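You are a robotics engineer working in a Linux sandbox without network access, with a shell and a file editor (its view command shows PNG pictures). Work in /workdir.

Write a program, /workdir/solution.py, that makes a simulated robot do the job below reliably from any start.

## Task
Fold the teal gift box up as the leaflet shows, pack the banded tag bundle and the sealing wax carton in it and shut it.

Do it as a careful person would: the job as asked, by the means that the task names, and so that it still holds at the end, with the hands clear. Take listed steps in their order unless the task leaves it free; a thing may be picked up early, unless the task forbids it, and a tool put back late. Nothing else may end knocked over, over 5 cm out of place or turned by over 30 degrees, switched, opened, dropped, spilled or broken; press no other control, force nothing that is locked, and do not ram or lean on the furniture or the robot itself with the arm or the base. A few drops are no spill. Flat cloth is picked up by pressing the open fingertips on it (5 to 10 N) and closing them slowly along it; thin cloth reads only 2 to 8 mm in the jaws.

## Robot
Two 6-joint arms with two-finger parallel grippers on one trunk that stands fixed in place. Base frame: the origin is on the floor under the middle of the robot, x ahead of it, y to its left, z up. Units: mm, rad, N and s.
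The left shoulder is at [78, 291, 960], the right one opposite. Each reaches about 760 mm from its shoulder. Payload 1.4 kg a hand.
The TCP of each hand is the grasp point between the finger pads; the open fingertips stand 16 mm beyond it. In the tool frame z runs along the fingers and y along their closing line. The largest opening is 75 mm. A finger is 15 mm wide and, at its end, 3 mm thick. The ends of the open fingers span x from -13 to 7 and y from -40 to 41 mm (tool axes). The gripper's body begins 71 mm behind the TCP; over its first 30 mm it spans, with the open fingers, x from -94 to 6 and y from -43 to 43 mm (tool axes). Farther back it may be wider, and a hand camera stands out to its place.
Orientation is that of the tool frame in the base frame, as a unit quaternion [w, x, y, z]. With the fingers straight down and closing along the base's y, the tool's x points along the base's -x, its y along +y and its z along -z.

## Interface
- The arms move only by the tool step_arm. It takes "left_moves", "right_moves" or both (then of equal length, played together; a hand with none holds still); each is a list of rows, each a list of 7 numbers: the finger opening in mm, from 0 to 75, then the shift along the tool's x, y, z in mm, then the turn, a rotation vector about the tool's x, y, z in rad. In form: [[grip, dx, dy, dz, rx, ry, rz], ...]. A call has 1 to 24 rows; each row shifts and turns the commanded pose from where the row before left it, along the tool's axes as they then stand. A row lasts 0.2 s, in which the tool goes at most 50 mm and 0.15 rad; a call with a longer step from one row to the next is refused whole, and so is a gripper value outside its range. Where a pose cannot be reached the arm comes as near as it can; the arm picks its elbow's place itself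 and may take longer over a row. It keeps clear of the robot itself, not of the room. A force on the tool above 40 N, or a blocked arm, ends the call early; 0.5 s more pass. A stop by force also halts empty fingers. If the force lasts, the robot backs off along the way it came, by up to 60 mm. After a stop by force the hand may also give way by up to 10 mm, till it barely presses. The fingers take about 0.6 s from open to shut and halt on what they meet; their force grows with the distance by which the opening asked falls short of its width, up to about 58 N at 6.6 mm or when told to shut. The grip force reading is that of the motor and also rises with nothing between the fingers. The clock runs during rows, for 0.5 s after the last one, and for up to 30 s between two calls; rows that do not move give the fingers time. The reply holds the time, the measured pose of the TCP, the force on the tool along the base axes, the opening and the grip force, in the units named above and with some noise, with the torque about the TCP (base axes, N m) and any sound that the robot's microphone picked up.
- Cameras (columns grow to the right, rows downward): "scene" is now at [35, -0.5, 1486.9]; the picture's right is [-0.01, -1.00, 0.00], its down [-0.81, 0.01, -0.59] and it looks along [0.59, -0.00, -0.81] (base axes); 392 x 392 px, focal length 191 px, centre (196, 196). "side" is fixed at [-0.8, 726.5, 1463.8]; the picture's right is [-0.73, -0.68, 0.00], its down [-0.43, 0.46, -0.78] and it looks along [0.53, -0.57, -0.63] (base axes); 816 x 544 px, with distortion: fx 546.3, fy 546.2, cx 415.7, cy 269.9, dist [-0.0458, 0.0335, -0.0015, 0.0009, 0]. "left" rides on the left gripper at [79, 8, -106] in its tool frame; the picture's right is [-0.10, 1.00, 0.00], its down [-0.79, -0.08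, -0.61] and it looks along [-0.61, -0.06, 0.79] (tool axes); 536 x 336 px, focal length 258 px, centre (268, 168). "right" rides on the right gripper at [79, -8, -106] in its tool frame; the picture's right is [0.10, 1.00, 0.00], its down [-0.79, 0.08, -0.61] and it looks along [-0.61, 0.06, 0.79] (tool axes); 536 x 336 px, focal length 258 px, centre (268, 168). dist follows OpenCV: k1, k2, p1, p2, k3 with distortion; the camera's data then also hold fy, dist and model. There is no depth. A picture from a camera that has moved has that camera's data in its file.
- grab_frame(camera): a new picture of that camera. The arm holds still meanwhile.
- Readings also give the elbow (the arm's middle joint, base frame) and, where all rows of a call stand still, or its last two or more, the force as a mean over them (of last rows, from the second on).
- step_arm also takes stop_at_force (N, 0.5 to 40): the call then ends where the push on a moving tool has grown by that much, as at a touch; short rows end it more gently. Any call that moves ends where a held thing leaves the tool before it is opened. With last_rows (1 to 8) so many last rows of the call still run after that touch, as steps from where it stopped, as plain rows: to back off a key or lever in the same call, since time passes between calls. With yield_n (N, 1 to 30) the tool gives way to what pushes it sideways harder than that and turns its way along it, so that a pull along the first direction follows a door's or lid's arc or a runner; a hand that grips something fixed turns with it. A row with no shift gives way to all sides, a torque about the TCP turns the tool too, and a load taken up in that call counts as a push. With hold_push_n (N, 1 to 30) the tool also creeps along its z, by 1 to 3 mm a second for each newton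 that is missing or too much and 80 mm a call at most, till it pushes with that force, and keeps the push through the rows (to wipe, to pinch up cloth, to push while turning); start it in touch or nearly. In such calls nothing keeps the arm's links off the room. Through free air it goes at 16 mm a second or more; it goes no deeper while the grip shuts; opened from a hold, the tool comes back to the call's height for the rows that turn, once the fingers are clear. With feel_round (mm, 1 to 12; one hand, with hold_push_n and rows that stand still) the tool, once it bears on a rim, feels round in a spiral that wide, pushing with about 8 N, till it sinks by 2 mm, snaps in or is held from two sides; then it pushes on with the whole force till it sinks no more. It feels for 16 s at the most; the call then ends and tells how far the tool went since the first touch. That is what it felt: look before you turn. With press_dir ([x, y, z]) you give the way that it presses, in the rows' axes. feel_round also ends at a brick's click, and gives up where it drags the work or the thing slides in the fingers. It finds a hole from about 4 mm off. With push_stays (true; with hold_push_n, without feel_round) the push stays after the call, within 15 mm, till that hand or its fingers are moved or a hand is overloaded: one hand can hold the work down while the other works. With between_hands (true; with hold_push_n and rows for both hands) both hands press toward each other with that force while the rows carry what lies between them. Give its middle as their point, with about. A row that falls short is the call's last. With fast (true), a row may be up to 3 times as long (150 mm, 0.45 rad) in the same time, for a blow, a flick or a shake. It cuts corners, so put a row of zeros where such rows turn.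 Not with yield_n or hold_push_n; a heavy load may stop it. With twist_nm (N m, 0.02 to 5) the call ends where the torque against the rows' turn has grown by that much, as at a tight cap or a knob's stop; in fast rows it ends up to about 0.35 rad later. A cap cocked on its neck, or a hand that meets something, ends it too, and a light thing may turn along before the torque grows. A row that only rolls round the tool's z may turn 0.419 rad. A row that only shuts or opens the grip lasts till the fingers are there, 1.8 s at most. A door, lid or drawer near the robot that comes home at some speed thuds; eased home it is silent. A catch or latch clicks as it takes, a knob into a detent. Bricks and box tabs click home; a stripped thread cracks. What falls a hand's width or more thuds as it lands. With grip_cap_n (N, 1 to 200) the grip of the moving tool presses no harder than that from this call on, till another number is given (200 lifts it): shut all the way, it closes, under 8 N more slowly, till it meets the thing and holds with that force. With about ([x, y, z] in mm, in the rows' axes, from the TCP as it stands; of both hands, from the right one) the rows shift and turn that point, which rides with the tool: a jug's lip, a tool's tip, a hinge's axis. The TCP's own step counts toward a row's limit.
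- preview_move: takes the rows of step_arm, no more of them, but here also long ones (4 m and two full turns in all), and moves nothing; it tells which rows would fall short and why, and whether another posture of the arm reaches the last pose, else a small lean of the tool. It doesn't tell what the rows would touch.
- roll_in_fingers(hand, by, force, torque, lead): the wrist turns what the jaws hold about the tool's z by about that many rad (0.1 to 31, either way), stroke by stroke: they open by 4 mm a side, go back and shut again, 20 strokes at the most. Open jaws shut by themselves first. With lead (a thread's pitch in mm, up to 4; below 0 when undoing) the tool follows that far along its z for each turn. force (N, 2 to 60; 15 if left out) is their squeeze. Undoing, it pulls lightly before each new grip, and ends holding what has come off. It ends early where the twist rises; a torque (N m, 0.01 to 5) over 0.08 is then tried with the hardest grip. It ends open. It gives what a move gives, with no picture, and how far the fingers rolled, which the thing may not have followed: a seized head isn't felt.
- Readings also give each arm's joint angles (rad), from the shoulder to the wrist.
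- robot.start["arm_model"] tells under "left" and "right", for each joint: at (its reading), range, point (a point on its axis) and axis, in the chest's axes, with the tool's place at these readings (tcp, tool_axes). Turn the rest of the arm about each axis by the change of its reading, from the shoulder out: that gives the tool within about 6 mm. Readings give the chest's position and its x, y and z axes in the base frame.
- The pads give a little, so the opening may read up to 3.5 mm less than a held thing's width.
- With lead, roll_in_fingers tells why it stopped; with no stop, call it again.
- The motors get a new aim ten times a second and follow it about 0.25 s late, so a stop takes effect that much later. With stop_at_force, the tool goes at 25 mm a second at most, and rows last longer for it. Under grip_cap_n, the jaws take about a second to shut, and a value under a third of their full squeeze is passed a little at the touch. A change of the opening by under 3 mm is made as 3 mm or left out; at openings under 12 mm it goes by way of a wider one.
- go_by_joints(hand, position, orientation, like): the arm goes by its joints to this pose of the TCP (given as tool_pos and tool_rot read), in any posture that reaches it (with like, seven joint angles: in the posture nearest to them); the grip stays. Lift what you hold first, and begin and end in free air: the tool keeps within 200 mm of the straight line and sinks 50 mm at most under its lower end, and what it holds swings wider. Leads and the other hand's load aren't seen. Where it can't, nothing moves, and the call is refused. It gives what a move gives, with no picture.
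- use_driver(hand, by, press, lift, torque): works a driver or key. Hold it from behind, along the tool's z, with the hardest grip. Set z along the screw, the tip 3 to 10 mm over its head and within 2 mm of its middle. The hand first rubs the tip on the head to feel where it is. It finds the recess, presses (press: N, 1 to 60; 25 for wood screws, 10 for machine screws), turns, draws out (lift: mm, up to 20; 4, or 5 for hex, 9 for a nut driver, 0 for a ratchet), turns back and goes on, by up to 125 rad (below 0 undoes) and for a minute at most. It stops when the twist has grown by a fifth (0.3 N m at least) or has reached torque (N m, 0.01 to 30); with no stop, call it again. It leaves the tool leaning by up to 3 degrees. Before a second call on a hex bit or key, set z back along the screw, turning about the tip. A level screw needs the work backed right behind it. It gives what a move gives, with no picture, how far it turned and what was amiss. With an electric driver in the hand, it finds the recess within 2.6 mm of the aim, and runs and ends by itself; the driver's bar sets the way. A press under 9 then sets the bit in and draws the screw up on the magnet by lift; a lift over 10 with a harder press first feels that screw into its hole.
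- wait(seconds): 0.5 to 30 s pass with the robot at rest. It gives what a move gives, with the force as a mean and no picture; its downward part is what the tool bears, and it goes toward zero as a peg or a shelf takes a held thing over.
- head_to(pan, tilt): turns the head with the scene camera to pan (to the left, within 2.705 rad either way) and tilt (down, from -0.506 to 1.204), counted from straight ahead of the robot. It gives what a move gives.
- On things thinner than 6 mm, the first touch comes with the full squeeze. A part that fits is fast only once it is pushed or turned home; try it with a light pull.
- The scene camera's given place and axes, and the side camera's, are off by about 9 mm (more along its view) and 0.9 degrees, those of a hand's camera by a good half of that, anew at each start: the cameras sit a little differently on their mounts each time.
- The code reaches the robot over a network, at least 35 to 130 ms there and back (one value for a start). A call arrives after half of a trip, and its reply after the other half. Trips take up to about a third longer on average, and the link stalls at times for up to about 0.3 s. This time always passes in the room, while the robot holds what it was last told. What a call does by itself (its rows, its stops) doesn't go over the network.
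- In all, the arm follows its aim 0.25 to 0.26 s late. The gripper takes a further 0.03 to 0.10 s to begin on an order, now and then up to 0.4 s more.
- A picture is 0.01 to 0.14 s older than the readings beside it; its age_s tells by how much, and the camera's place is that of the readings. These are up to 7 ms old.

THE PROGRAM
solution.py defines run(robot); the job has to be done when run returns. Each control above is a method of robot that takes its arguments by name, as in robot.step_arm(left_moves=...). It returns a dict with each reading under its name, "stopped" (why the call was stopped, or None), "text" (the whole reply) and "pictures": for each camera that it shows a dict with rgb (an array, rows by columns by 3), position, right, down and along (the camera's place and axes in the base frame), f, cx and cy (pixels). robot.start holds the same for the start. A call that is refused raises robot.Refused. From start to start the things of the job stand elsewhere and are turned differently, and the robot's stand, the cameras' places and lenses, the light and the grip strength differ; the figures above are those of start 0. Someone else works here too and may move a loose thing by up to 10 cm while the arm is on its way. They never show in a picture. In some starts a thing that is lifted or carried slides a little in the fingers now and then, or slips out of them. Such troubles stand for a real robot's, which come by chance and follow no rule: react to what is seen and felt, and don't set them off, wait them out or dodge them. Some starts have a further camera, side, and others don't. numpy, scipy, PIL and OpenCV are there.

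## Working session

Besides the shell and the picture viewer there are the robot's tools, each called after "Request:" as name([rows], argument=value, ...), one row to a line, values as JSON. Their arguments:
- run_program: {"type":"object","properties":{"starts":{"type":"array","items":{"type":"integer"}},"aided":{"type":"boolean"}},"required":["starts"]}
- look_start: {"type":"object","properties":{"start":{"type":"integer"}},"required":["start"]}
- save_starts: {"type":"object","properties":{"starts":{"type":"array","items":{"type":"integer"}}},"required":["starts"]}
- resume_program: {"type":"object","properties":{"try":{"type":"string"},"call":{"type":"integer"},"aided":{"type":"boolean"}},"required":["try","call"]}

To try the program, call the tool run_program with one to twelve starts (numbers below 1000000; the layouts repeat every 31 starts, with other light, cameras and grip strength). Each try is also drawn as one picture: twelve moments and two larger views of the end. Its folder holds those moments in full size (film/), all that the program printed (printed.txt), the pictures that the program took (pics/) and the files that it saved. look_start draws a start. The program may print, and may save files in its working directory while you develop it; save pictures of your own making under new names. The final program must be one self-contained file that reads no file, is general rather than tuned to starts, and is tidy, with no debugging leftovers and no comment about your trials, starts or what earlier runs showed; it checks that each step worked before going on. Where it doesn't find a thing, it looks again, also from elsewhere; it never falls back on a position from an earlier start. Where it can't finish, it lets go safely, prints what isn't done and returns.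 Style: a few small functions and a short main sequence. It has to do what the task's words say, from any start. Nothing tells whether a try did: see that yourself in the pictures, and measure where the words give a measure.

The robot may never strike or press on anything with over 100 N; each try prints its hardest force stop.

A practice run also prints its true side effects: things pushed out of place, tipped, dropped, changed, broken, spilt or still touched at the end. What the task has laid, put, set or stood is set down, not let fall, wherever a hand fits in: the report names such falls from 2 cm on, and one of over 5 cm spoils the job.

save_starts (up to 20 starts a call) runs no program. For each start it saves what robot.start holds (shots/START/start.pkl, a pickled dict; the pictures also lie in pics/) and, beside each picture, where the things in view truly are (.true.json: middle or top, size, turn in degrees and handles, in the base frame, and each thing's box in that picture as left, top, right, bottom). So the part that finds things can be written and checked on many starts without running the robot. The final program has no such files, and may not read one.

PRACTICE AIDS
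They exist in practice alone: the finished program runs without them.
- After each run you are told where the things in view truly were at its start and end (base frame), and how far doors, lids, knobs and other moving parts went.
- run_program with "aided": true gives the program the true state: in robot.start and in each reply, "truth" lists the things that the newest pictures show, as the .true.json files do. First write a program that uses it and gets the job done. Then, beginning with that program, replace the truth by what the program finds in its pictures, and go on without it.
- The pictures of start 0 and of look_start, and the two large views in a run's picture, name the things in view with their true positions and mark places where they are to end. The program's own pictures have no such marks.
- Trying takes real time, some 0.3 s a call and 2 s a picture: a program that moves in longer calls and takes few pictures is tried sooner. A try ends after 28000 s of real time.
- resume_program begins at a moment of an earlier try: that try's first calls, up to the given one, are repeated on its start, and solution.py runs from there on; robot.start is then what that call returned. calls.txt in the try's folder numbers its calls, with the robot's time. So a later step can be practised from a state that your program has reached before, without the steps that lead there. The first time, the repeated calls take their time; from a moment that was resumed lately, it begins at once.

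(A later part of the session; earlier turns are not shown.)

Request:
run_program(starts=[12,2,0,5,9,19,23,27,14,6,21,25], aided=true)

```text
start 12: the program ran to its end; ended at 683 s after 340 calls; force stops 1, the hardest at 40 N; side effects: none; picture: runs/051_start12/film.png
truly, at the start (base frame, mm): teal gift box middle [427.0, 179.0, 751.0], turned 8.0 degrees; banded tag bundle middle [447.0, -126.0, 764.0], turned 102.0 degrees; teal gift box inside top [426.0, 181.0, 753.0], turned 8.0 degrees; sealing wax carton middle [348.0, -142.0, 764.0], turned 95.0 degrees; teal gift box left side middle [308.0, 161.0, 751.0], turned to 0.0 degrees (shut 90.0, open 0.0); teal gift box left front ear middle [325.0, 50.0, 751.0], turned to -0.0 degrees (shut 90.0, open 0.0); teal gift box left back ear middle [292.0, 272.0, 751.0], turned to 0.0 degrees (shut 90.0, open 0.0); teal gift box front wall middle [443.0, 68.0, 751.0], turned to -0.0 degrees (shut 90.0, open 0.0); teal gift box back wall middle [410.0, 290.0, 751.0], turned to 0.0 degrees (shut 90.0, open 0.0); teal gift box wall top middle [447.0, 39.0, 751.0], turned to -0.0 degrees (shut 90.0, open 0.0); teal gift box inner wall middle [452.0, 11.0, 751.0], turned to 0.0 degrees (shut 90.0, open 0.0); teal gift box left lid wing middle [286.0, 383.0, 751.0], turned to 0.0 degrees (shut 90.0, open 0.0); teal gift box right side middle [545.0, 196.0, 751.0], turned to 0.0 degrees (shut 90.0, open 0.0); teal gift box lid middle [395.0, 396.0, 751.0], turned to 0.0 degrees (shut 90.0, open 0.0); teal gift box right front ear middle [561.0, 85.0, 751.0], turned to -0.0 degrees (shut 90.0, open 0.0); teal gift box right back ear middle [529.0, 307.0, 751.0], turned to 0.0 degrees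 (shut 90.0, open 0.0)
truly, at the end (base frame, mm): teal gift box middle [450.0, 108.0, 752.0], turned 32.0 degrees; banded tag bundle middle [447.0, -126.0, 764.0], turned 102.0 degrees; teal gift box inside top [449.0, 110.0, 753.0], turned 32.0 degrees; sealing wax carton middle [348.0, -142.0, 764.0], turned 95.0 degrees; teal gift box lid flap middle [278.0, 380.0, 752.0], turned to 0.0 degrees (shut 90.0, open 0.0); teal gift box lid middle [333.0, 294.0, 752.0], turned to -0.0 degrees (shut 90.0, open 0.0); teal gift box right lid wing middle [424.0, 355.0, 752.0], turned to 0.4 degrees (shut 90.0, open 0.0); teal gift box left lid wing middle [239.0, 238.0, 752.0], turned to 0.2 degrees (shut 90.0, open 0.0); teal gift box back wall middle [390.0, 203.0, 752.0], turned to 0.0 degrees (shut 90.0, open 0.0); teal gift box right back ear middle [463.0, 218.0, 780.0], turned to 85.0 degrees (shut 90.0, open 0.0); small order board middle [398.0, -134.0, 753.0], turned 99.0 degrees; teal gift box left back ear middle [345.0, 142.0, 782.0], turned to 87.1 degrees (shut 90.0, open 0.0)
truly, parts that move: teal gift box left side turns from 90 (shut) to 0 (open) degrees: 0 at the start, 0 to 139.7 on the way, 78.1 at the end; teal gift box left front ear turns from 90 (shut) to 0 (open) degrees: -0 at the start, -10.6 to 134.7 on the way, 73.9 at the end; teal gift box left back ear turns from 90 (shut) to 0 (open) degrees: 0 at the start, -10.5 to 158.8 on the way, 87.1 at the end; teal gift box front wall turns from 90 (shut) to 0 (open) degrees: -0 at the start, -0.1 to 19.4 on the way, 11.3 at the end; teal gift box back wall turns from 90 (shut) to 0 (open) degrees: 0 at the start, -0.1 to 0.1 on the way, 0 at the end; teal gift box wall top turns from 90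 (shut) to 0 (open) degrees: -0 at the start, -0 to 156 on the way, 93.7 at the end; teal gift box inner wall turns from 90 (shut) to 0 (open) degrees: 0 at the start, 0 to 18 on the way, 8.5 at the end; teal gift box left lid wing turns from 90 (shut) to 0 (open) degrees: 0 at the start, 0 to 0.2 on the way, 0.2 at the end
TROUBLE the inner wall does not stay down
real 3271 sim 683

start 2: the program ran to its end; ended at 630 s after 327 calls; force stops 0; side effects: none; picture: runs/051_start2/film.png
truly, at the start (base frame, mm): teal gift box middle [399.0, 111.0, 751.0], turned 20.0 degrees; banded tag bundle middle [461.0, -191.0, 764.0], turned 178.0 degrees; teal gift box inside top [398.0, 113.0, 753.0], turned 20.0 degrees; sealing wax carton middle [453.0, -291.0, 764.0], turned 171.0 degrees; teal gift box left side middle [286.0, 70.0, 751.0], turned to 0.0 degrees (shut 90.0, open 0.0); teal gift box left back ear middle [248.0, 176.0, 751.0], turned to 0.0 degrees (shut 90.0, open 0.0); teal gift box back wall middle [360.0, 217.0, 751.0], turned to -0.0 degrees (shut 90.0, open 0.0); teal gift box left front ear middle [325.0, -35.0, 751.0], turned to -0.0 degrees (shut 90.0, open 0.0); teal gift box front wall middle [437.0, 6.0, 751.0], turned to -0.0 degrees (shut 90.0, open 0.0); teal gift box wall top middle [447.0, -21.0, 751.0], turned to -0.0 degrees (shut 90.0, open 0.0); teal gift box left lid wing middle [220.0, 283.0, 751.0], turned to 0.0 degrees (shut 90.0, open 0.0); teal gift box right side middle [511.0, 152.0, 751.0], turned to 0.0 degrees (shut 90.0, open 0.0); teal gift box lid middle [324.0, 317.0, 751.0], turned to 0.0 degrees (shut 90.0, open 0.0); teal gift box right back ear middle [473.0, 257.0, 751.0], turned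 to 0.0 degrees (shut 90.0, open 0.0); teal gift box inner wall middle [457.0, -48.0, 751.0], turned to 0.0 degrees (shut 90.0, open 0.0); teal gift box right front ear middle [549.0, 46.0, 751.0], turned to -0.0 degrees (shut 90.0, open 0.0)
truly, at the end (base frame, mm): teal gift box middle [390.0, 67.0, 752.0], turned -18.0 degrees; banded tag bundle middle [461.0, -191.0, 764.0], turned 178.0 degrees; teal gift box inside top [390.0, 69.0, 753.0], turned -18.0 degrees; sealing wax carton middle [453.0, -291.0, 764.0], turned 171.0 degrees; teal gift box left lid wing middle [355.0, 313.0, 752.0], turned to 0.3 degrees (shut 90.0, open 0.0); teal gift box lid flap middle [490.0, 373.0, 752.0], turned to 0.0 degrees (shut 90.0, open 0.0); small order board middle [457.0, -241.0, 753.0], turned 175.0 degrees; teal gift box lid middle [458.0, 276.0, 751.0], turned to 0.0 degrees (shut 90.0, open 0.0); teal gift box left back ear middle [350.0, 169.0, 781.0], turned to 88.9 degrees (shut 90.0, open 0.0); teal gift box back wall middle [425.0, 174.0, 751.0], turned to -0.0 degrees (shut 90.0, open 0.0)
truly, parts that move: teal gift box left side turns from 90 (shut) to 0 (open) degrees: 0 at the start, 0 to 140.1 on the way, 81.9 at the end; teal gift box left back ear turns from 90 (shut) to 0 (open) degrees: 0 at the start, -11.3 to 160.8 on the way, 88.9 at the end; teal gift box back wall turns from 90 (shut) to 0 (open) degrees: -0 at the start, -0.1 to 0.1 on the way, -0 at the end; teal gift box left front ear turns from 90 (shut) to 0 (open) degrees: -0 at the start, -11.3 to 133.8 on the way, 76.9 at the end; teal gift box front wall turns from 90 (shut) to 0 (open) degrees: -0 at the start, -0.1 to 90.7 on the way, 39.8 at the end; teal gift box wall top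 turns from 90 (shut) to 0 (open) degrees: -0 at the start, -0 to 102.5 on the way, 57.1 at the end; teal gift box left lid wing turns from 90 (shut) to 0 (open) degrees: 0 at the start, 0 to 0.3 on the way, 0.3 at the end; teal gift box right side turns from 90 (shut) to 0 (open) degrees: 0 at the start, 0 to 141.1 on the way, 80.7 at the end
TROUBLE the inner wall does not stay down
real 3088 sim 630

start 0: the program ran to its end; ended at 775 s after 392 calls; force stops 1, the hardest at 40 N; side effects: none; picture: runs/051_start0/film.png
truly, at the start (base frame, mm): teal gift box middle [488.0, 198.0, 751.0], turned -12.0 degrees; banded tag bundle middle [687.0, -248.0, 764.0], turned 28.0 degrees; teal gift box inside top [488.0, 200.0, 753.0], turned -12.0 degrees; sealing wax carton middle [644.0, -157.0, 764.0], turned 21.0 degrees; teal gift box left front ear middle [347.0, 113.0, 751.0], turned to -0.0 degrees (shut 90.0, open 0.0); teal gift box left side middle [371.0, 223.0, 751.0], turned to -0.0 degrees (shut 90.0, open 0.0); teal gift box front wall middle [464.0, 88.0, 751.0], turned to -0.0 degrees (shut 90.0, open 0.0); teal gift box wall top middle [458.0, 60.0, 751.0], turned to -0.0 degrees (shut 90.0, open 0.0); teal gift box inner wall middle [452.0, 32.0, 751.0], turned to 0.0 degrees (shut 90.0, open 0.0); teal gift box left back ear middle [394.0, 332.0, 751.0], turned to 0.0 degrees (shut 90.0, open 0.0); teal gift box back wall middle [511.0, 308.0, 751.0], turned to 0.0 degrees (shut 90.0, open 0.0); teal gift box right front ear middle [581.0, 63.0, 751.0], turned to -0.0 degrees (shut 90.0, open 0.0); teal gift box right side middle [605.0, 173.0, 751.0], turned to 0.0 degrees (shut 90.0, open 0.0); teal gift box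 left lid wing middle [428.0, 439.0, 751.0], turned to 0.0 degrees (shut 90.0, open 0.0); teal gift box lid middle [534.0, 412.0, 751.0], turned to 0.0 degrees (shut 90.0, open 0.0); teal gift box right back ear middle [628.0, 282.0, 751.0], turned to 0.0 degrees (shut 90.0, open 0.0)
truly, at the end (base frame, mm): teal gift box middle [402.0, 160.0, 752.0], turned 8.0 degrees; banded tag bundle middle [687.0, -248.0, 764.0], turned 28.0 degrees; teal gift box inside top [401.0, 162.0, 753.0], turned 8.0 degrees; sealing wax carton middle [644.0, -157.0, 764.0], turned 21.0 degrees; teal gift box lid flap middle [358.0, 479.0, 752.0], turned to 0.0 degrees (shut 90.0, open 0.0); teal gift box left lid wing middle [263.0, 366.0, 752.0], turned to 0.0 degrees (shut 90.0, open 0.0); teal gift box lid middle [372.0, 377.0, 751.0], turned to 0.0 degrees (shut 90.0, open 0.0); teal gift box right lid wing middle [480.0, 395.0, 752.0], turned to 1.0 degrees (shut 90.0, open 0.0); teal gift box left back ear middle [320.0, 234.0, 782.0], turned to 87.5 degrees (shut 90.0, open 0.0); teal gift box back wall middle [387.0, 271.0, 752.0], turned to -0.0 degrees (shut 90.0, open 0.0); teal gift box right back ear middle [459.0, 254.0, 781.0], turned to 86.3 degrees (shut 90.0, open 0.0); teal gift box left side middle [303.0, 146.0, 777.0], turned to 78.5 degrees (shut 90.0, open 0.0)
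truly, parts that move: teal gift box left front ear turns from 90 (shut) to 0 (open) degrees: -0 at the start, -11 to 132 on the way, 72.9 at the end; teal gift box left side turns from 90 (shut) to 0 (open) degrees: -0 at the start, -0 to 139.7 on the way, 78.5 at the end; teal gift box front wall turns from 90 (shut) to 0 (open) degrees: -0 at the start, -0.1 to 29.2 on the way, 9.2 at the end; teal gift box wall top turns from 90 (shut) to 0 (open) degrees: -0 at the start, -0 to 122.3 on the way, 37 at the end; teal gift box inner wall turns from 90 (shut) to 0 (open) degrees: 0 at the start, -0.2 to 23.5 on the way, 13.4 at the end; teal gift box left back ear turns from 90 (shut) to 0 (open) degrees: 0 at the start, -10.9 to 160 on the way, 87.5 at the end; teal gift box back wall turns from 90 (shut) to 0 (open) degrees: 0 at the start, -0.5 to 2.6 on the way, -0 at the end; teal gift box right front ear turns from 90 (shut) to 0 (open) degrees: -0 at the start, -10.6 to 134.4 on the way, 73.4 at the end
TROUBLE the hands do not get to the box
real 3518 sim 775

start 5: the program ran to its end; ended at 624 s after 311 calls; force stops 1, the hardest at 40 N; side effects: none; picture: runs/051_start5/film.png
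truly, at the start (base frame, mm): teal gift box middle [475.0, 209.0, 751.0], turned 36.0 degrees; banded tag bundle middle [375.0, -126.0, 764.0], turned -130.0 degrees; teal gift box inside top [474.0, 211.0, 753.0], turned 36.0 degrees; sealing wax carton middle [449.0, -194.0, 764.0], turned -137.0 degrees; teal gift box left back ear middle [313.0, 230.0, 751.0], turned to 0.0 degrees (shut 90.0, open 0.0); teal gift box left side middle [378.0, 140.0, 751.0], turned to 0.0 degrees (shut 90.0, open 0.0); teal gift box back wall middle [409.0, 301.0, 751.0], turned to -0.0 degrees (shut 90.0, open 0.0); teal gift box left lid wing middle [256.0, 326.0, 751.0], turned to 0.0 degrees (shut 90.0, open 0.0); teal gift box lid middle [347.0, 387.0, 751.0], turned to 0.0 degrees (shut 90.0, open 0.0); teal gift box left front ear middle [443.0, 48.0, 751.0], turned to -0.0 degrees (shut 90.0, open 0.0); teal gift box front wall middle [540.0, 118.0, 751.0], turned to -0.0 degrees (shut 90.0, open 0.0); teal gift box right back ear middle [507.0, 370.0, 751.0], turned to 0.0 degrees (shut 90.0, open 0.0); teal gift box wall top middle [557.0, 95.0, 751.0], turned to -0.0 degrees (shut 90.0, open 0.0); teal gift box right side middle [572.0, 279.0, 751.0], turned to 0.0 degrees (shut 90.0, open 0.0); teal gift box inner wall middle [574.0, 72.0, 751.0], turned to -0.0 degrees (shut 90.0, open 0.0); teal gift box right lid wing middle [434.0, 454.0, 751.0], turned to 0.0 degrees (shut 90.0, open 0.0)
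truly, at the end (base frame, mm): teal gift box middle [377.0, 108.0, 752.0], turned -2.0 degrees; banded tag bundle middle [375.0, -126.0, 764.0], turned -130.0 degrees; teal gift box inside top [377.0, 109.0, 753.0], turned -2.0 degrees; sealing wax carton middle [449.0, -194.0, 764.0], turned -137.0 degrees; teal gift box lid flap middle [390.0, 429.0, 752.0], turned to 0.0 degrees (shut 90.0, open 0.0); teal gift box left lid wing middle [277.0, 335.0, 752.0], turned to 0.2 degrees (shut 90.0, open 0.0); teal gift box lid middle [386.0, 327.0, 751.0], turned to 0.1 degrees (shut 90.0, open 0.0); teal gift box left back ear middle [309.0, 195.0, 782.0], turned to 87.3 degrees (shut 90.0, open 0.0); teal gift box right lid wing middle [495.0, 325.0, 752.0], turned to 0.0 degrees (shut 90.0, open 0.0); teal gift box back wall middle [381.0, 220.0, 752.0], turned to -0.2 degrees (shut 90.0, open 0.0); small order board middle [412.0, -160.0, 753.0], turned -133.0 degrees; teal gift box right back ear middle [451.0, 189.0, 782.0], turned to 86.4 degrees (shut 90.0, open 0.0); teal gift box left side middle [278.0, 112.0, 777.0], turned to 79.2 degrees (shut 90.0, open 0.0)
truly, parts that move: teal gift box left back ear turns from 90 (shut) to 0 (open) degrees: 0 at the start, -10.1 to 159.8 on the way, 87.3 at the end; teal gift box left side turns from 90 (shut) to 0 (open) degrees: 0 at the start, 0 to 139.5 on the way, 79.2 at the end; teal gift box back wall turns from 90 (shut) to 0 (open) degrees: -0 at the start, -0.2 to 0.5 on the way, -0.2 at the end; teal gift box left lid wing turns from 90 (shut) to 0 (open) degrees: 0 at the start, 0 to 0.2 on the way, 0.2 at the end; teal gift box lid turns from 90 (shut) to 0 (open) degrees: 0 at the start, -0.1 to 0.2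 on the way, 0.1 at the end; teal gift box left front ear turns from 90 (shut) to 0 (open) degrees: -0 at the start, -10.1 to 131.3 on the way, 67.3 at the end; teal gift box front wall turns from 90 (shut) to 0 (open) degrees: -0 at the start, -0.6 to 91.2 on the way, 20.3 at the end; teal gift box right back ear turns from 90 (shut) to 0 (open) degrees: 0 at the start, -11 to 160.1 on the way, 86.4 at the end
TROUBLE the inner wall's tabs do not click home
real 2909 sim 624

start 9: the program ran to its end; ended at 889 s after 464 calls; force stops 0; side effects: none; picture: runs/051_start9/film.png
truly, at the start (base frame, mm): teal gift box middle [402.0, 113.0, 751.0], turned 22.0 degrees; banded tag bundle middle [328.0, -292.0, 764.0], turned -4.0 degrees; teal gift box inside top [402.0, 114.0, 753.0], turned 22.0 degrees; sealing wax carton middle [341.0, -193.0, 764.0], turned -11.0 degrees; teal gift box lid flap middle [281.0, 411.0, 751.0], turned to 0.0 degrees (shut 90.0, open 0.0); teal gift box lid middle [320.0, 316.0, 751.0], turned to 0.0 degrees (shut 90.0, open 0.0); small order board middle [334.0, -242.0, 753.0], turned -7.0 degrees; teal gift box left front ear middle [334.0, -37.0, 751.0], turned to -0.0 degrees (shut 90.0, open 0.0); teal gift box right lid wing middle [420.0, 360.0, 751.0], turned to 0.0 degrees (shut 90.0, open 0.0); teal gift box left lid wing middle [217.0, 278.0, 751.0], turned to 0.0 degrees (shut 90.0, open 0.0); teal gift box inner wall middle [466.0, -44.0, 751.0], turned to -0.0 degrees (shut 90.0, open 0.0); teal gift box wall top middle [455.0, -18.0, 751.0], turned to -0.0 degrees (shut 90.0, open 0.0); teal gift box front wall middle [444.0, 9.0, 751.0], turned to -0.0 degrees (shut 90.0, open 0.0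); teal gift box left side middle [291.0, 68.0, 751.0], turned to 0.0 degrees (shut 90.0, open 0.0); teal gift box back wall middle [360.0, 217.0, 751.0], turned to -0.0 degrees (shut 90.0, open 0.0); teal gift box right back ear middle [471.0, 261.0, 751.0], turned to 0.0 degrees (shut 90.0, open 0.0)
truly, at the end (base frame, mm): teal gift box middle [380.0, -86.0, 751.0], turned -7.0 degrees; banded tag bundle middle [385.0, -115.0, 761.0], turned -6.0 degrees; teal gift box inside top [380.0, -84.0, 753.0], turned -7.0 degrees; sealing wax carton middle [389.0, -47.0, 761.0], turned -6.0 degrees; small order board middle [330.0, -275.0, 753.0], turned -6.0 degrees; teal gift box wall top middle [370.0, -168.0, 803.0], turned to 88.8 degrees (shut 90.0, open 0.0); teal gift box front wall middle [370.0, -172.0, 777.0], turned to 89.4 degrees (shut 90.0, open 0.0); teal gift box inner wall middle [371.0, -165.0, 778.0], turned to 90.4 degrees (shut 90.0, open 0.0); teal gift box right front ear middle [435.0, -176.0, 777.0], turned to 89.6 degrees (shut 90.0, open 0.0); teal gift box lid flap middle [408.0, 153.0, 895.0], turned to 60.6 degrees (shut 90.0, open 0.0); teal gift box left side middle [286.0, -74.0, 777.0], turned to 89.4 degrees (shut 90.0, open 0.0); teal gift box left lid wing middle [313.0, 104.0, 831.0], turned to 91.7 degrees (shut 90.0, open 0.0); teal gift box right side middle [474.0, -97.0, 777.0], turned to 89.1 degrees (shut 90.0, open 0.0)
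truly, parts that move: teal gift box lid flap turns from 90 (shut) to 0 (open) degrees: 0 at the start, 0 to 111.7 on the way, 60.6 at the end; teal gift box lid turns from 90 (shut) to 0 (open) degrees: 0 at the start, -0.2 to 91.4 on the way, 44.5 at the end; teal gift box left front ear turns from 90 (shut) to 0 (open) degrees: -0 at the start, -12.8 to 132.1 on the way, 89.6 at the end; teal gift box right lid wing turns from 90 (shut) to 0 (open) degrees: 0 at the start, 0 to 166.7 on the way, 93.6 at the end; teal gift box left lid wing turns from 90 (shut) to 0 (open) degrees: 0 at the start, 0 to 162.7 on the way, 91.7 at the end; teal gift box inner wall turns from 90 (shut) to 0 (open) degrees: -0 at the start, -0.2 to 104.1 on the way, 90.4 at the end; teal gift box wall top turns from 90 (shut) to 0 (open) degrees: -0 at the start, -0 to 93.9 on the way, 88.8 at the end; teal gift box front wall turns from 90 (shut) to 0 (open) degrees: -0 at the start, -0.1 to 90.8 on the way, 89.4 at the end
real 4009 sim 889

start 19: the program ran to its end; ended at 688 s after 351 calls; force stops 1, the hardest at 40 N; side effects: none; picture: runs/051_start19/film.png
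truly, at the start (base frame, mm): teal gift box middle [483.0, 162.0, 751.0], turned 39.0 degrees; banded tag bundle middle [586.0, -178.0, 764.0], turned -122.0 degrees; teal gift box inside top [482.0, 163.0, 753.0], turned 39.0 degrees; sealing wax carton middle [668.0, -235.0, 764.0], turned -129.0 degrees; teal gift box lid flap middle [282.0, 414.0, 751.0], turned to 0.0 degrees (shut 90.0, open 0.0); teal gift box lid middle [346.0, 333.0, 751.0], turned to -0.0 degrees (shut 90.0, open 0.0); teal gift box right lid wing middle [430.0, 404.0, 751.0], turned to 0.0 degrees (shut 90.0, open 0.0); teal gift box left lid wing middle [259.0, 268.0, 751.0], turned to 0.0 degrees (shut 90.0, open 0.0); teal gift box back wall middle [413.0, 250.0, 751.0], turned to -0.0 degrees (shut 90.0, open 0.0); teal gift box right back ear middle [507.0, 324.0, 751.0], turned to 0.0 degrees (shut 90.0, open 0.0); teal gift box left back ear middle [320.0, 175.0, 751.0], turned to 0.0 degrees (shut 90.0, open 0.0)
truly, at the end (base frame, mm): teal gift box middle [424.0, 200.0, 752.0], turned 1.0 degrees; banded tag bundle middle [586.0, -178.0, 764.0], turned -122.0 degrees; teal gift box inside top [424.0, 202.0, 753.0], turned 1.0 degrees; sealing wax carton middle [668.0, -235.0, 764.0], turned -129.0 degrees; teal gift box left lid wing middle [312.0, 421.0, 752.0], turned to 0.0 degrees (shut 90.0, open 0.0); teal gift box lid flap middle [420.0, 522.0, 752.0], turned to 0.0 degrees (shut 90.0, open 0.0); teal gift box lid middle [421.0, 419.0, 751.0], turned to 0.0 degrees (shut 90.0, open 0.0); teal gift box left back ear middle [353.0, 284.0, 781.0], turned to 86.2 degrees (shut 90.0, open 0.0); teal gift box back wall middle [423.0, 312.0, 752.0], turned to -0.0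 degrees (shut 90.0, open 0.0); teal gift box right lid wing middle [531.0, 424.0, 752.0], turned to 1.4 degrees (shut 90.0, open 0.0); teal gift box left side middle [326.0, 199.0, 777.0], turned to 80.8 degrees (shut 90.0, open 0.0); teal gift box right back ear middle [505.0, 308.0, 779.0], turned to 33.2 degrees (shut 90.0, open 0.0)
truly, parts that move: teal gift box lid flap turns from 90 (shut) to 0 (open) degrees: 0 at the start, 0 to 0 on the way, 0 at the end; teal gift box lid turns from 90 (shut) to 0 (open) degrees: -0 at the start, -0.1 to 0.7 on the way, 0 at the end; teal gift box right lid wing turns from 90 (shut) to 0 (open) degrees: 0 at the start, 0 to 1.8 on the way, 1.4 at the end; teal gift box left lid wing turns from 90 (shut) to 0 (open) degrees: 0 at the start, 0 to 0 on the way, 0 at the end; teal gift box back wall turns from 90 (shut) to 0 (open) degrees: -0 at the start, -0.1 to 5.2 on the way, -0 at the end; teal gift box right back ear turns from 90 (shut) to 0 (open) degrees: 0 at the start, -10.9 to 155.6 on the way, 33.2 at the end; teal gift box left back ear turns from 90 (shut) to 0 (open) degrees: 0 at the start, -10.5 to 157.4 on the way, 86.2 at the end; teal gift box left front ear turns from 90 (shut) to 0 (open) degrees: -0 at the start, -10.5 to 125.8 on the way, 68.3 at the end
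TROUBLE the inner wall does not stay down
real 3314 sim 688

start 23: the program ran to its end; ended at 813 s after 417 calls; force stops 0; side effects: none; picture: runs/051_start23/film.png
truly, at the start (base frame, mm): teal gift box middle [534.0, 102.0, 751.0], turned 20.0 degrees; banded tag bundle middle [604.0, -312.0, 764.0], turned 14.0 degrees; teal gift box inside top [534.0, 104.0, 753.0], turned 20.0 degrees; sealing wax carton middle [585.0, -214.0, 764.0], turned 7.0 degrees; teal gift box lid flap middle [424.0, 405.0, 751.0], turned to 0.0 degrees (shut 90.0, open 0.0); teal gift box left lid wing middle [355.0, 274.0, 751.0], turned to 0.0 degrees (shut 90.0, open 0.0); teal gift box lid middle [459.0, 308.0, 751.0], turned to 0.0 degrees (shut 90.0, open 0.0); teal gift box left back ear middle [384.0, 167.0, 751.0], turned to 0.0 degrees (shut 90.0, open 0.0); teal gift box right lid wing middle [561.0, 349.0, 751.0], turned to 0.0 degrees (shut 90.0, open 0.0); teal gift box back wall middle [496.0, 208.0, 751.0], turned to -0.0 degrees (shut 90.0, open 0.0); teal gift box right back ear middle [608.0, 248.0, 751.0], turned to 0.0 degrees (shut 90.0, open 0.0)
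truly, at the end (base frame, mm): teal gift box middle [509.0, 109.0, 752.0], turned 21.0 degrees; banded tag bundle middle [604.0, -312.0, 764.0], turned 14.0 degrees; teal gift box inside top [508.0, 110.0, 753.0], turned 21.0 degrees; sealing wax carton middle [585.0, -214.0, 764.0], turned 7.0 degrees; teal gift box lid flap middle [395.0, 409.0, 752.0], turned to 0.0 degrees (shut 90.0, open 0.0); teal gift box left lid wing middle [328.0, 278.0, 752.0], turned to 0.0 degrees (shut 90.0, open 0.0); teal gift box lid middle [431.0, 314.0, 751.0], turned to 0.0 degrees (shut 90.0, open 0.0); teal gift box right lid wing middle [532.0, 355.0, 752.0], turned to 0.6 degrees (shut 90.0, open 0.0); small order board middle [595.0, -263.0, 753.0], turned 11.0 degrees; teal gift box left back ear middle [413.0, 163.0, 782.0], turned to 86.9 degrees (shut 90.0, open 0.0); teal gift box back wall middle [469.0, 214.0, 752.0], turned to -0.0 degrees (shut 90.0, open 0.0)
truly, parts that move: teal gift box lid flap turns from 90 (shut) to 0 (open) degrees: 0 at the start, 0 to 0 on the way, 0 at the end; teal gift box left lid wing turns from 90 (shut) to 0 (open) degrees: 0 at the start, 0 to 0 on the way, 0 at the end; teal gift box lid turns from 90 (shut) to 0 (open) degrees: 0 at the start, 0 to 0.2 on the way, 0 at the end; teal gift box left back ear turns from 90 (shut) to 0 (open) degrees: 0 at the start, -10.8 to 159.1 on the way, 86.9 at the end; teal gift box right lid wing turns from 90 (shut) to 0 (open) degrees: 0 at the start, 0 to 0.6 on the way, 0.6 at the end; teal gift box back wall turns from 90 (shut) to 0 (open) degrees: -0 at the start, -0.6 to 0.7 on the way, -0 at the end; teal gift box right back ear turns from 90 (shut) to 0 (open) degrees: 0 at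 the start, -10.8 to 162.1 on the way, 88 at the end; teal gift box left front ear turns from 90 (shut) to 0 (open) degrees: -0 at the start, -10.8 to 130 on the way, 78.5 at the end
TROUBLE the inner wall does not stay down
real 3716 sim 813

start 27: the program ran to its end; ended at 770 s after 402 calls; force stops 1, the hardest at 40 N; side effects: none; picture: runs/051_start27/film.png
truly, at the start (base frame, mm): teal gift box middle [520.0, 132.0, 751.0], turned 34.0 degrees; banded tag bundle middle [654.0, -155.0, 764.0], turned 100.0 degrees; teal gift box inside top [519.0, 133.0, 753.0], turned 34.0 degrees; sealing wax carton middle [554.0, -168.0, 764.0], turned 93.0 degrees; teal gift box lid flap middle [340.0, 399.0, 751.0], turned to 0.0 degrees (shut 90.0, open 0.0); teal gift box lid middle [398.0, 314.0, 751.0], turned to -0.0 degrees (shut 90.0, open 0.0); teal gift box left lid wing middle [305.0, 255.0, 751.0], turned to 0.0 degrees (shut 90.0, open 0.0); teal gift box right lid wing middle [487.0, 378.0, 751.0], turned to 0.0 degrees (shut 90.0, open 0.0); teal gift box back wall middle [458.0, 225.0, 751.0], turned to -0.0 degrees (shut 90.0, open 0.0); teal gift box left back ear middle [359.0, 158.0, 751.0], turned to 0.0 degrees (shut 90.0, open 0.0); teal gift box right back ear middle [557.0, 292.0, 751.0], turned to 0.0 degrees (shut 90.0, open 0.0)
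truly, at the end (base frame, mm): teal gift box middle [432.0, 180.0, 752.0], turned -8.0 degrees; banded tag bundle middle [654.0, -155.0, 764.0], turned 100.0 degrees; teal gift box inside top [433.0, 182.0, 753.0], turned -8.0 degrees; sealing wax carton middle [554.0, -168.0, 764.0], turned 93.0 degrees; teal gift box left lid wing middle [355.0, 416.0, 752.0], turned to 0.2 degrees (shut 90.0, open 0.0); teal gift box lid flap middle [477.0, 499.0, 752.0], turned to 0.0 degrees (shut 90.0, open 0.0); teal gift box lid middle [463.0, 398.0, 751.0], turned to -0.0 degrees (shut 90.0, open 0.0); teal gift box left back ear middle [373.0, 275.0, 783.0], turned to 86.6 degrees (shut 90.0, open 0.0); teal gift box back wall middle [448.0, 292.0, 751.0], turned to -0.0 degrees (shut 90.0, open 0.0); teal gift box left side middle [334.0, 194.0, 777.0], turned to 77.3 degrees (shut 90.0, open 0.0); teal gift box right lid wing middle [572.0, 386.0, 752.0], turned to 0.9 degrees (shut 90.0, open 0.0); teal gift box right back ear middle [516.0, 264.0, 780.0], turned to 65.9 degrees (shut 90.0, open 0.0)
truly, parts that move: teal gift box lid flap turns from 90 (shut) to 0 (open) degrees: 0 at the start, 0 to 0 on the way, 0 at the end; teal gift box lid turns from 90 (shut) to 0 (open) degrees: -0 at the start, -0.1 to 0.3 on the way, -0 at the end; teal gift box left lid wing turns from 90 (shut) to 0 (open) degrees: 0 at the start, 0 to 0.2 on the way, 0.2 at the end; teal gift box right lid wing turns from 90 (shut) to 0 (open) degrees: 0 at the start, 0 to 1 on the way, 0.9 at the end; teal gift box back wall turns from 90 (shut) to 0 (open) degrees: -0 at the start, -0.5 to 4 on the way, -0 at the end; teal gift box left back ear turns from 90 (shut) to 0 (open) degrees: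 0 at the start, -13.6 to 159.9 on the way, 86.6 at the end; teal gift box right back ear turns from 90 (shut) to 0 (open) degrees: 0 at the start, -12.3 to 159.5 on the way, 65.9 at the end; teal gift box left front ear turns from 90 (shut) to 0 (open) degrees: -0 at the start, -13.6 to 136.5 on the way, 74.3 at the end
TROUBLE the inner wall does not stay down
real 3613 sim 770

start 14: the program ran to its end; ended at 205 s after 111 calls; force stops 2, the hardest at 40 N; side effects: none; picture: runs/051_start14/film.png
truly, at the start (base frame, mm): teal gift box middle [499.0, 108.0, 751.0], turned 5.0 degrees; banded tag bundle middle [751.0, -150.0, 764.0], turned 80.0 degrees; teal gift box inside top [499.0, 109.0, 753.0], turned 5.0 degrees; sealing wax carton middle [653.0, -127.0, 764.0], turned 73.0 degrees; teal gift box left side middle [380.0, 98.0, 751.0], turned to 0.0 degrees (shut 90.0, open 0.0); teal gift box left back ear middle [371.0, 210.0, 751.0], turned to 0.0 degrees (shut 90.0, open 0.0); teal gift box left front ear middle [389.0, -14.0, 751.0], turned to -0.0 degrees (shut 90.0, open 0.0); teal gift box left lid wing middle [373.0, 321.0, 751.0], turned to 0.0 degrees (shut 90.0, open 0.0); teal gift box back wall middle [490.0, 220.0, 751.0], turned to -0.0 degrees (shut 90.0, open 0.0); teal gift box inner wall middle [513.0, -61.0, 751.0], turned to -0.0 degrees (shut 90.0, open 0.0); teal gift box wall top middle [511.0, -33.0, 751.0], turned to -0.0 degrees (shut 90.0, open 0.0); teal gift box front wall middle [508.0, -4.0, 751.0], turned to -0.0 degrees (shut 90.0, open 0.0); teal gift box lid middle [482.0, 326.0, 751.0], turned to 0.0 degrees (shut 90.0, open 0.0); teal gift box right side middle [619.0, 117.0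, 751.0], turned to 0.0 degrees (shut 90.0, open 0.0); teal gift box right back ear middle [610.0, 229.0, 751.0], turned to 0.0 degrees (shut 90.0, open 0.0); teal gift box right front ear middle [627.0, 5.0, 751.0], turned to -0.0 degrees (shut 90.0, open 0.0)
truly, at the end (base frame, mm): teal gift box middle [419.0, 189.0, 752.0], turned 0.0 degrees; banded tag bundle middle [751.0, -150.0, 764.0], turned 80.0 degrees; teal gift box inside top [419.0, 190.0, 753.0], turned 0.0 degrees; sealing wax carton middle [653.0, -127.0, 764.0], turned 73.0 degrees; teal gift box right side middle [536.0, 189.0, 762.0], turned to 25.3 degrees (shut 90.0, open 0.0); teal gift box right front ear middle [537.0, 77.0, 762.0], turned to 0.0 degrees (shut 90.0, open 0.0); teal gift box right back ear middle [536.0, 301.0, 762.0], turned to 0.0 degrees (shut 90.0, open 0.0); teal gift box front wall middle [420.0, 76.0, 752.0], turned to 0.2 degrees (shut 90.0, open 0.0); teal gift box back wall middle [419.0, 301.0, 752.0], turned to -0.0 degrees (shut 90.0, open 0.0); teal gift box wall top middle [420.0, 48.0, 752.0], turned to -0.0 degrees (shut 90.0, open 0.0); teal gift box inner wall middle [420.0, 19.0, 752.0], turned to -0.0 degrees (shut 90.0, open 0.0); teal gift box right lid wing middle [528.0, 412.0, 752.0], turned to 0.0 degrees (shut 90.0, open 0.0); teal gift box left side middle [311.0, 188.0, 773.0], turned to 55.7 degrees (shut 90.0, open 0.0); teal gift box left front ear middle [311.0, 76.0, 773.0], turned to -0.0 degrees (shut 90.0, open 0.0); teal gift box left back ear middle [310.0, 300.0, 773.0], turned to 0.0 degrees (shut 90.0, open 0.0); teal gift box lid middle [418.0, 408.0, 751.0], turned to 0.0 degrees (shut 90.0, open 0.0)
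truly, parts that move: teal gift box left side turns from 90 (shut) to 0 (open) degrees: 0 at the start, 0 to 81.1 on the way, 55.7 at the end; teal gift box left back ear turns from 90 (shut) to 0 (open) degrees: 0 at the start, 0 to 0 on the way, 0 at the end; teal gift box left front ear turns from 90 (shut) to 0 (open) degrees: -0 at the start, -0 to -0 on the way, -0 at the end; teal gift box left lid wing turns from 90 (shut) to 0 (open) degrees: 0 at the start, 0 to 0 on the way, 0 at the end; teal gift box back wall turns from 90 (shut) to 0 (open) degrees: -0 at the start, -0 to -0 on the way, -0 at the end; teal gift box inner wall turns from 90 (shut) to 0 (open) degrees: -0 at the start, -0 to -0 on the way, -0 at the end; teal gift box wall top turns from 90 (shut) to 0 (open) degrees: -0 at the start, -0 to -0 on the way, -0 at the end; teal gift box front wall turns from 90 (shut) to 0 (open) degrees: -0 at the start, -0 to 0.2 on the way, 0.2 at the end
PITCHES, flip=FLIPS,
                tilt=(tilts or (0,), .004))
  File "solution.py", line 1009, in __init__
    clear = (balls[:, :, :BULK, 2] - balls[:, :, :BULK, 3]).min((1, 2))
             ~~~~~^^^^^^^^^^^^^^^^
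IndexError: too many indices for array: array is 1-dimensional, but 4 were indexed

real 888 sim 204

start 6: the program ran to its end; ended at 721 s after 350 calls; force stops 2, the hardest at 40 N; side effects: none; picture: runs/051_start6/film.png
truly, at the start (base frame, mm): teal gift box middle [330.0, 215.0, 751.0], turned -9.0 degrees; banded tag bundle middle [405.0, -114.0, 764.0], turned 149.0 degrees; teal gift box inside top [330.0, 217.0, 753.0], turned -9.0 degrees; sealing wax carton middle [348.0, -197.0, 764.0], turned 142.0 degrees; teal gift box back wall middle [347.0, 326.0, 751.0], turned to -0.0 degrees (shut 90.0, open 0.0); teal gift box left side middle [211.0, 234.0, 751.0], turned to -0.0 degrees (shut 90.0, open 0.0); teal gift box left back ear middle [229.0, 344.0, 751.0], turned to 0.0 degrees (shut 90.0, open 0.0); teal gift box front wall middle [312.0, 104.0, 751.0], turned to -0.0 degrees (shut 90.0, open 0.0); teal gift box right side middle [448.0, 197.0, 751.0], turned to 0.0 degrees (shut 90.0, open 0.0); teal gift box right back ear middle [465.0, 307.0, 751.0], turned to 0.0 degrees (shut 90.0, open 0.0); teal gift box left front ear middle [194.0, 123.0, 751.0], turned to -0.0 degrees (shut 90.0, open 0.0); teal gift box wall top middle [307.0, 76.0, 751.0], turned to -0.0 degrees (shut 90.0, open 0.0); teal gift box lid middle [364.0, 432.0, 751.0], turned to 0.0 degrees (shut 90.0, open 0.0); teal gift box inner wall middle [303.0, 48.0, 751.0], turned to -0.0 degrees (shut 90.0, open 0.0); teal gift box right front ear middle [430.0, 86.0, 751.0], turned to -0.0 degrees (shut 90.0, open 0.0); teal gift box left lid wing middle [256.0, 452.0, 751.0], turned to 0.0 degrees (shut 90.0, open 0.0)
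truly, at the end (base frame, mm): teal gift box middle [393.0, 161.0, 752.0], turned -6.0 degrees; banded tag bundle middle [405.0, -114.0, 764.0], turned 149.0 degrees; teal gift box inside top [393.0, 163.0, 753.0], turned -6.0 degrees; sealing wax carton middle [348.0, -197.0, 764.0], turned 142.0 degrees; teal gift box left lid wing middle [309.0, 394.0, 752.0], turned to 0.0 degrees (shut 90.0, open 0.0); teal gift box lid flap middle [429.0, 481.0, 752.0], turned to 0.0 degrees (shut 90.0, open 0.0); teal gift box lid middle [417.0, 379.0, 751.0], turned to 0.0 degrees (shut 90.0, open 0.0); teal gift box left back ear middle [333.0, 254.0, 781.0], turned to 85.4 degrees (shut 90.0, open 0.0); teal gift box back wall middle [405.0, 273.0, 751.0], turned to -0.0 degrees (shut 90.0, open 0.0); teal gift box right lid wing middle [526.0, 370.0, 752.0], turned to 0.1 degrees (shut 90.0, open 0.0); small order board middle [376.0, -156.0, 753.0], turned 146.0 degrees; teal gift box left side middle [295.0, 172.0, 777.0], turned to 80.6 degrees (shut 90.0, open 0.0); teal gift box right back ear middle [471.0, 238.0, 781.0], turned to 86.6 degrees (shut 90.0, open 0.0)
truly, parts that move: teal gift box back wall turns from 90 (shut) to 0 (open) degrees: -0 at the start, -0.2 to 0.6 on the way, -0 at the end; teal gift box left side turns from 90 (shut) to 0 (open) degrees: -0 at the start, -0 to 139.6 on the way, 80.6 at the end; teal gift box left back ear turns from 90 (shut) to 0 (open) degrees: 0 at the start, -10.4 to 157.5 on the way, 85.4 at the end; teal gift box front wall turns from 90 (shut) to 0 (open) degrees: -0 at the start, -0.1 to 43.5 on the way, 10.3 at the end; teal gift box right side turns from 90 (shut) to 0 (open) degrees: 0 at the start, 0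 to 141.2 on the way, 82.2 at the end; teal gift box right back ear turns from 90 (shut) to 0 (open) degrees: 0 at the start, -13.8 to 159.8 on the way, 86.6 at the end; teal gift box left front ear turns from 90 (shut) to 0 (open) degrees: -0 at the start, -10.5 to 129 on the way, 71.4 at the end; teal gift box wall top turns from 90 (shut) to 0 (open) degrees: -0 at the start, -0.1 to 91.3 on the way, 36.8 at the end
TROUBLE the hands do not get to the box
real 3320 sim 721

start 21: the program ran to its end; ended at 791 s after 387 calls; force stops 0; side effects: none; picture: runs/051_start21/film.png
truly, at the start (base frame, mm): teal gift box middle [504.0, 113.0, 751.0], turned 2.0 degrees; banded tag bundle middle [595.0, -272.0, 764.0], turned 107.0 degrees; teal gift box inside top [504.0, 115.0, 753.0], turned 2.0 degrees; sealing wax carton middle [498.0, -297.0, 764.0], turned 100.0 degrees; teal gift box left lid wing middle [386.0, 331.0, 751.0], turned to 0.0 degrees (shut 90.0, open 0.0); teal gift box lid flap middle [492.0, 434.0, 751.0], turned to -0.0 degrees (shut 90.0, open 0.0); teal gift box lid middle [496.0, 332.0, 751.0], turned to 0.0 degrees (shut 90.0, open 0.0); teal gift box left back ear middle [380.0, 220.0, 751.0], turned to 0.0 degrees (shut 90.0, open 0.0); teal gift box back wall middle [500.0, 225.0, 751.0], turned to 0.0 degrees (shut 90.0, open 0.0); teal gift box right lid wing middle [605.0, 340.0, 751.0], turned to 0.0 degrees (shut 90.0, open 0.0); teal gift box left side middle [385.0, 108.0, 751.0], turned to 0.0 degrees (shut 90.0, open 0.0); small order board middle [546.0, -285.0, 753.0], turned 104.0 degrees
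truly, at the end (base frame, mm): teal gift box middle [408.0, 70.0, 752.0], turned -15.0 degrees; banded tag bundle middle [595.0, -272.0, 764.0], turned 107.0 degrees; teal gift box inside top [409.0, 72.0, 753.0], turned -15.0 degrees; sealing wax carton middle [498.0, -297.0, 764.0], turned 100.0 degrees; teal gift box left lid wing middle [361.0, 314.0, 752.0], turned to 0.6 degrees (shut 90.0, open 0.0); teal gift box lid flap middle [493.0, 381.0, 752.0], turned to 0.0 degrees (shut 90.0, open 0.0); small order board middle [546.0, -285.0, 753.0], turned 104.0 degrees; teal gift box lid middle [466.0, 282.0, 751.0], turned to 0.0 degrees (shut 90.0, open 0.0); teal gift box left back ear middle [363.0, 171.0, 781.0], turned to 86.0 degrees (shut 90.0, open 0.0); teal gift box inner wall middle [369.0, -72.0, 791.0], turned to 10.0 degrees (shut 90.0, open 0.0); teal gift box back wall middle [438.0, 179.0, 752.0], turned to -0.0 degrees (shut 90.0, open 0.0)
truly, parts that move: teal gift box left lid wing turns from 90 (shut) to 0 (open) degrees: 0 at the start, 0 to 0.7 on the way, 0.6 at the end; teal gift box lid flap turns from 90 (shut) to 0 (open) degrees: -0 at the start, -0 to -0 on the way, 0 at the end; teal gift box lid turns from 90 (shut) to 0 (open) degrees: 0 at the start, -0.1 to 0.1 on the way, 0 at the end; teal gift box left back ear turns from 90 (shut) to 0 (open) degrees: 0 at the start, -9.4 to 156.3 on the way, 86 at the end; teal gift box back wall turns from 90 (shut) to 0 (open) degrees: 0 at the start, -0.2 to 0.1 on the way, -0 at the end; teal gift box right lid wing turns from 90 (shut) to 0 (open) degrees: 0 at the start, 0 to 0.1 on the way, 0.1 at the end; teal gift box left side turns from 90 (shut) to 0 (open) degrees: 0 at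 the start, 0 to 138.9 on the way, 80.9 at the end; teal gift box left front ear turns from 90 (shut) to 0 (open) degrees: -0 at the start, -9.4 to 123.6 on the way, 69.2 at the end
TROUBLE the inner wall does not stay down
real 3608 sim 791

start 25: the program ran to its end; ended at 771 s after 396 calls; force stops 1, the hardest at 40 N; side effects: none; picture: runs/051_start25/film.png
truly, at the start (base frame, mm): teal gift box middle [538.0, 129.0, 751.0], turned 25.0 degrees; banded tag bundle middle [557.0, -242.0, 764.0], turned -147.0 degrees; teal gift box inside top [538.0, 130.0, 753.0], turned 25.0 degrees; sealing wax carton middle [606.0, -329.0, 764.0], turned -154.0 degrees; teal gift box lid flap middle [404.0, 421.0, 751.0], turned to -0.0 degrees (shut 90.0, open 0.0); teal gift box left lid wing middle [346.0, 286.0, 751.0], turned to 0.0 degrees (shut 90.0, open 0.0); teal gift box lid middle [447.0, 328.0, 751.0], turned to 0.0 degrees (shut 90.0, open 0.0); teal gift box right lid wing middle [545.0, 377.0, 751.0], turned to 0.0 degrees (shut 90.0, open 0.0); teal gift box left back ear middle [383.0, 181.0, 751.0], turned to 0.0 degrees (shut 90.0, open 0.0); teal gift box back wall middle [492.0, 231.0, 751.0], turned to -0.0 degrees (shut 90.0, open 0.0); teal gift box right back ear middle [600.0, 280.0, 751.0], turned to 0.0 degrees (shut 90.0, open 0.0); teal gift box left side middle [430.0, 79.0, 751.0], turned to 0.0 degrees (shut 90.0, open 0.0)
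truly, at the end (base frame, mm): teal gift box middle [427.0, 142.0, 752.0], turned 7.0 degrees; banded tag bundle middle [557.0, -242.0, 764.0], turned -147.0 degrees; teal gift box inside top [427.0, 144.0, 753.0], turned 7.0 degrees; sealing wax carton middle [606.0, -329.0, 764.0], turned -154.0 degrees; teal gift box lid flap middle [387.0, 461.0, 752.0], turned to 0.0 degrees (shut 90.0, open 0.0); teal gift box left lid wing middle [291.0, 349.0, 752.0], turned to 0.1 degrees (shut 90.0, open 0.0); teal gift box lid middle [400.0, 360.0, 751.0], turned to 0.0 degrees (shut 90.0, open 0.0); teal gift box left back ear middle [348.0, 217.0, 781.0], turned to 87.4 degrees (shut 90.0, open 0.0); teal gift box right lid wing middle [508.0, 377.0, 752.0], turned to 0.4 degrees (shut 90.0, open 0.0); teal gift box back wall middle [413.0, 254.0, 752.0], turned to -0.0 degrees (shut 90.0, open 0.0); small order board middle [582.0, -285.0, 753.0], turned -150.0 degrees; teal gift box right back ear middle [486.0, 235.0, 781.0], turned to 85.9 degrees (shut 90.0, open 0.0); teal gift box left side middle [330.0, 130.0, 777.0], turned to 81.6 degrees (shut 90.0, open 0.0)
truly, parts that move: teal gift box lid flap turns from 90 (shut) to 0 (open) degrees: -0 at the start, -0 to -0 on the way, 0 at the end; teal gift box left lid wing turns from 90 (shut) to 0 (open) degrees: 0 at the start, 0 to 0.1 on the way, 0.1 at the end; teal gift box lid turns from 90 (shut) to 0 (open) degrees: 0 at the start, -0.1 to 0.2 on the way, 0 at the end; teal gift box right lid wing turns from 90 (shut) to 0 (open) degrees: 0 at the start, 0 to 0.4 on the way, 0.4 at the end; teal gift box left back ear turns from 90 (shut) to 0 (open) degrees: 0 at the start, -12.6 to 159.7 on the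 way, 87.4 at the end; teal gift box back wall turns from 90 (shut) to 0 (open) degrees: -0 at the start, -0.1 to 0.3 on the way, -0 at the end; teal gift box right back ear turns from 90 (shut) to 0 (open) degrees: 0 at the start, -11.3 to 160.2 on the way, 85.9 at the end; teal gift box left side turns from 90 (shut) to 0 (open) degrees: 0 at the start, 0 to 140.3 on the way, 81.6 at the end
TROUBLE the inner wall does not stay down
real 3557 sim 771
```

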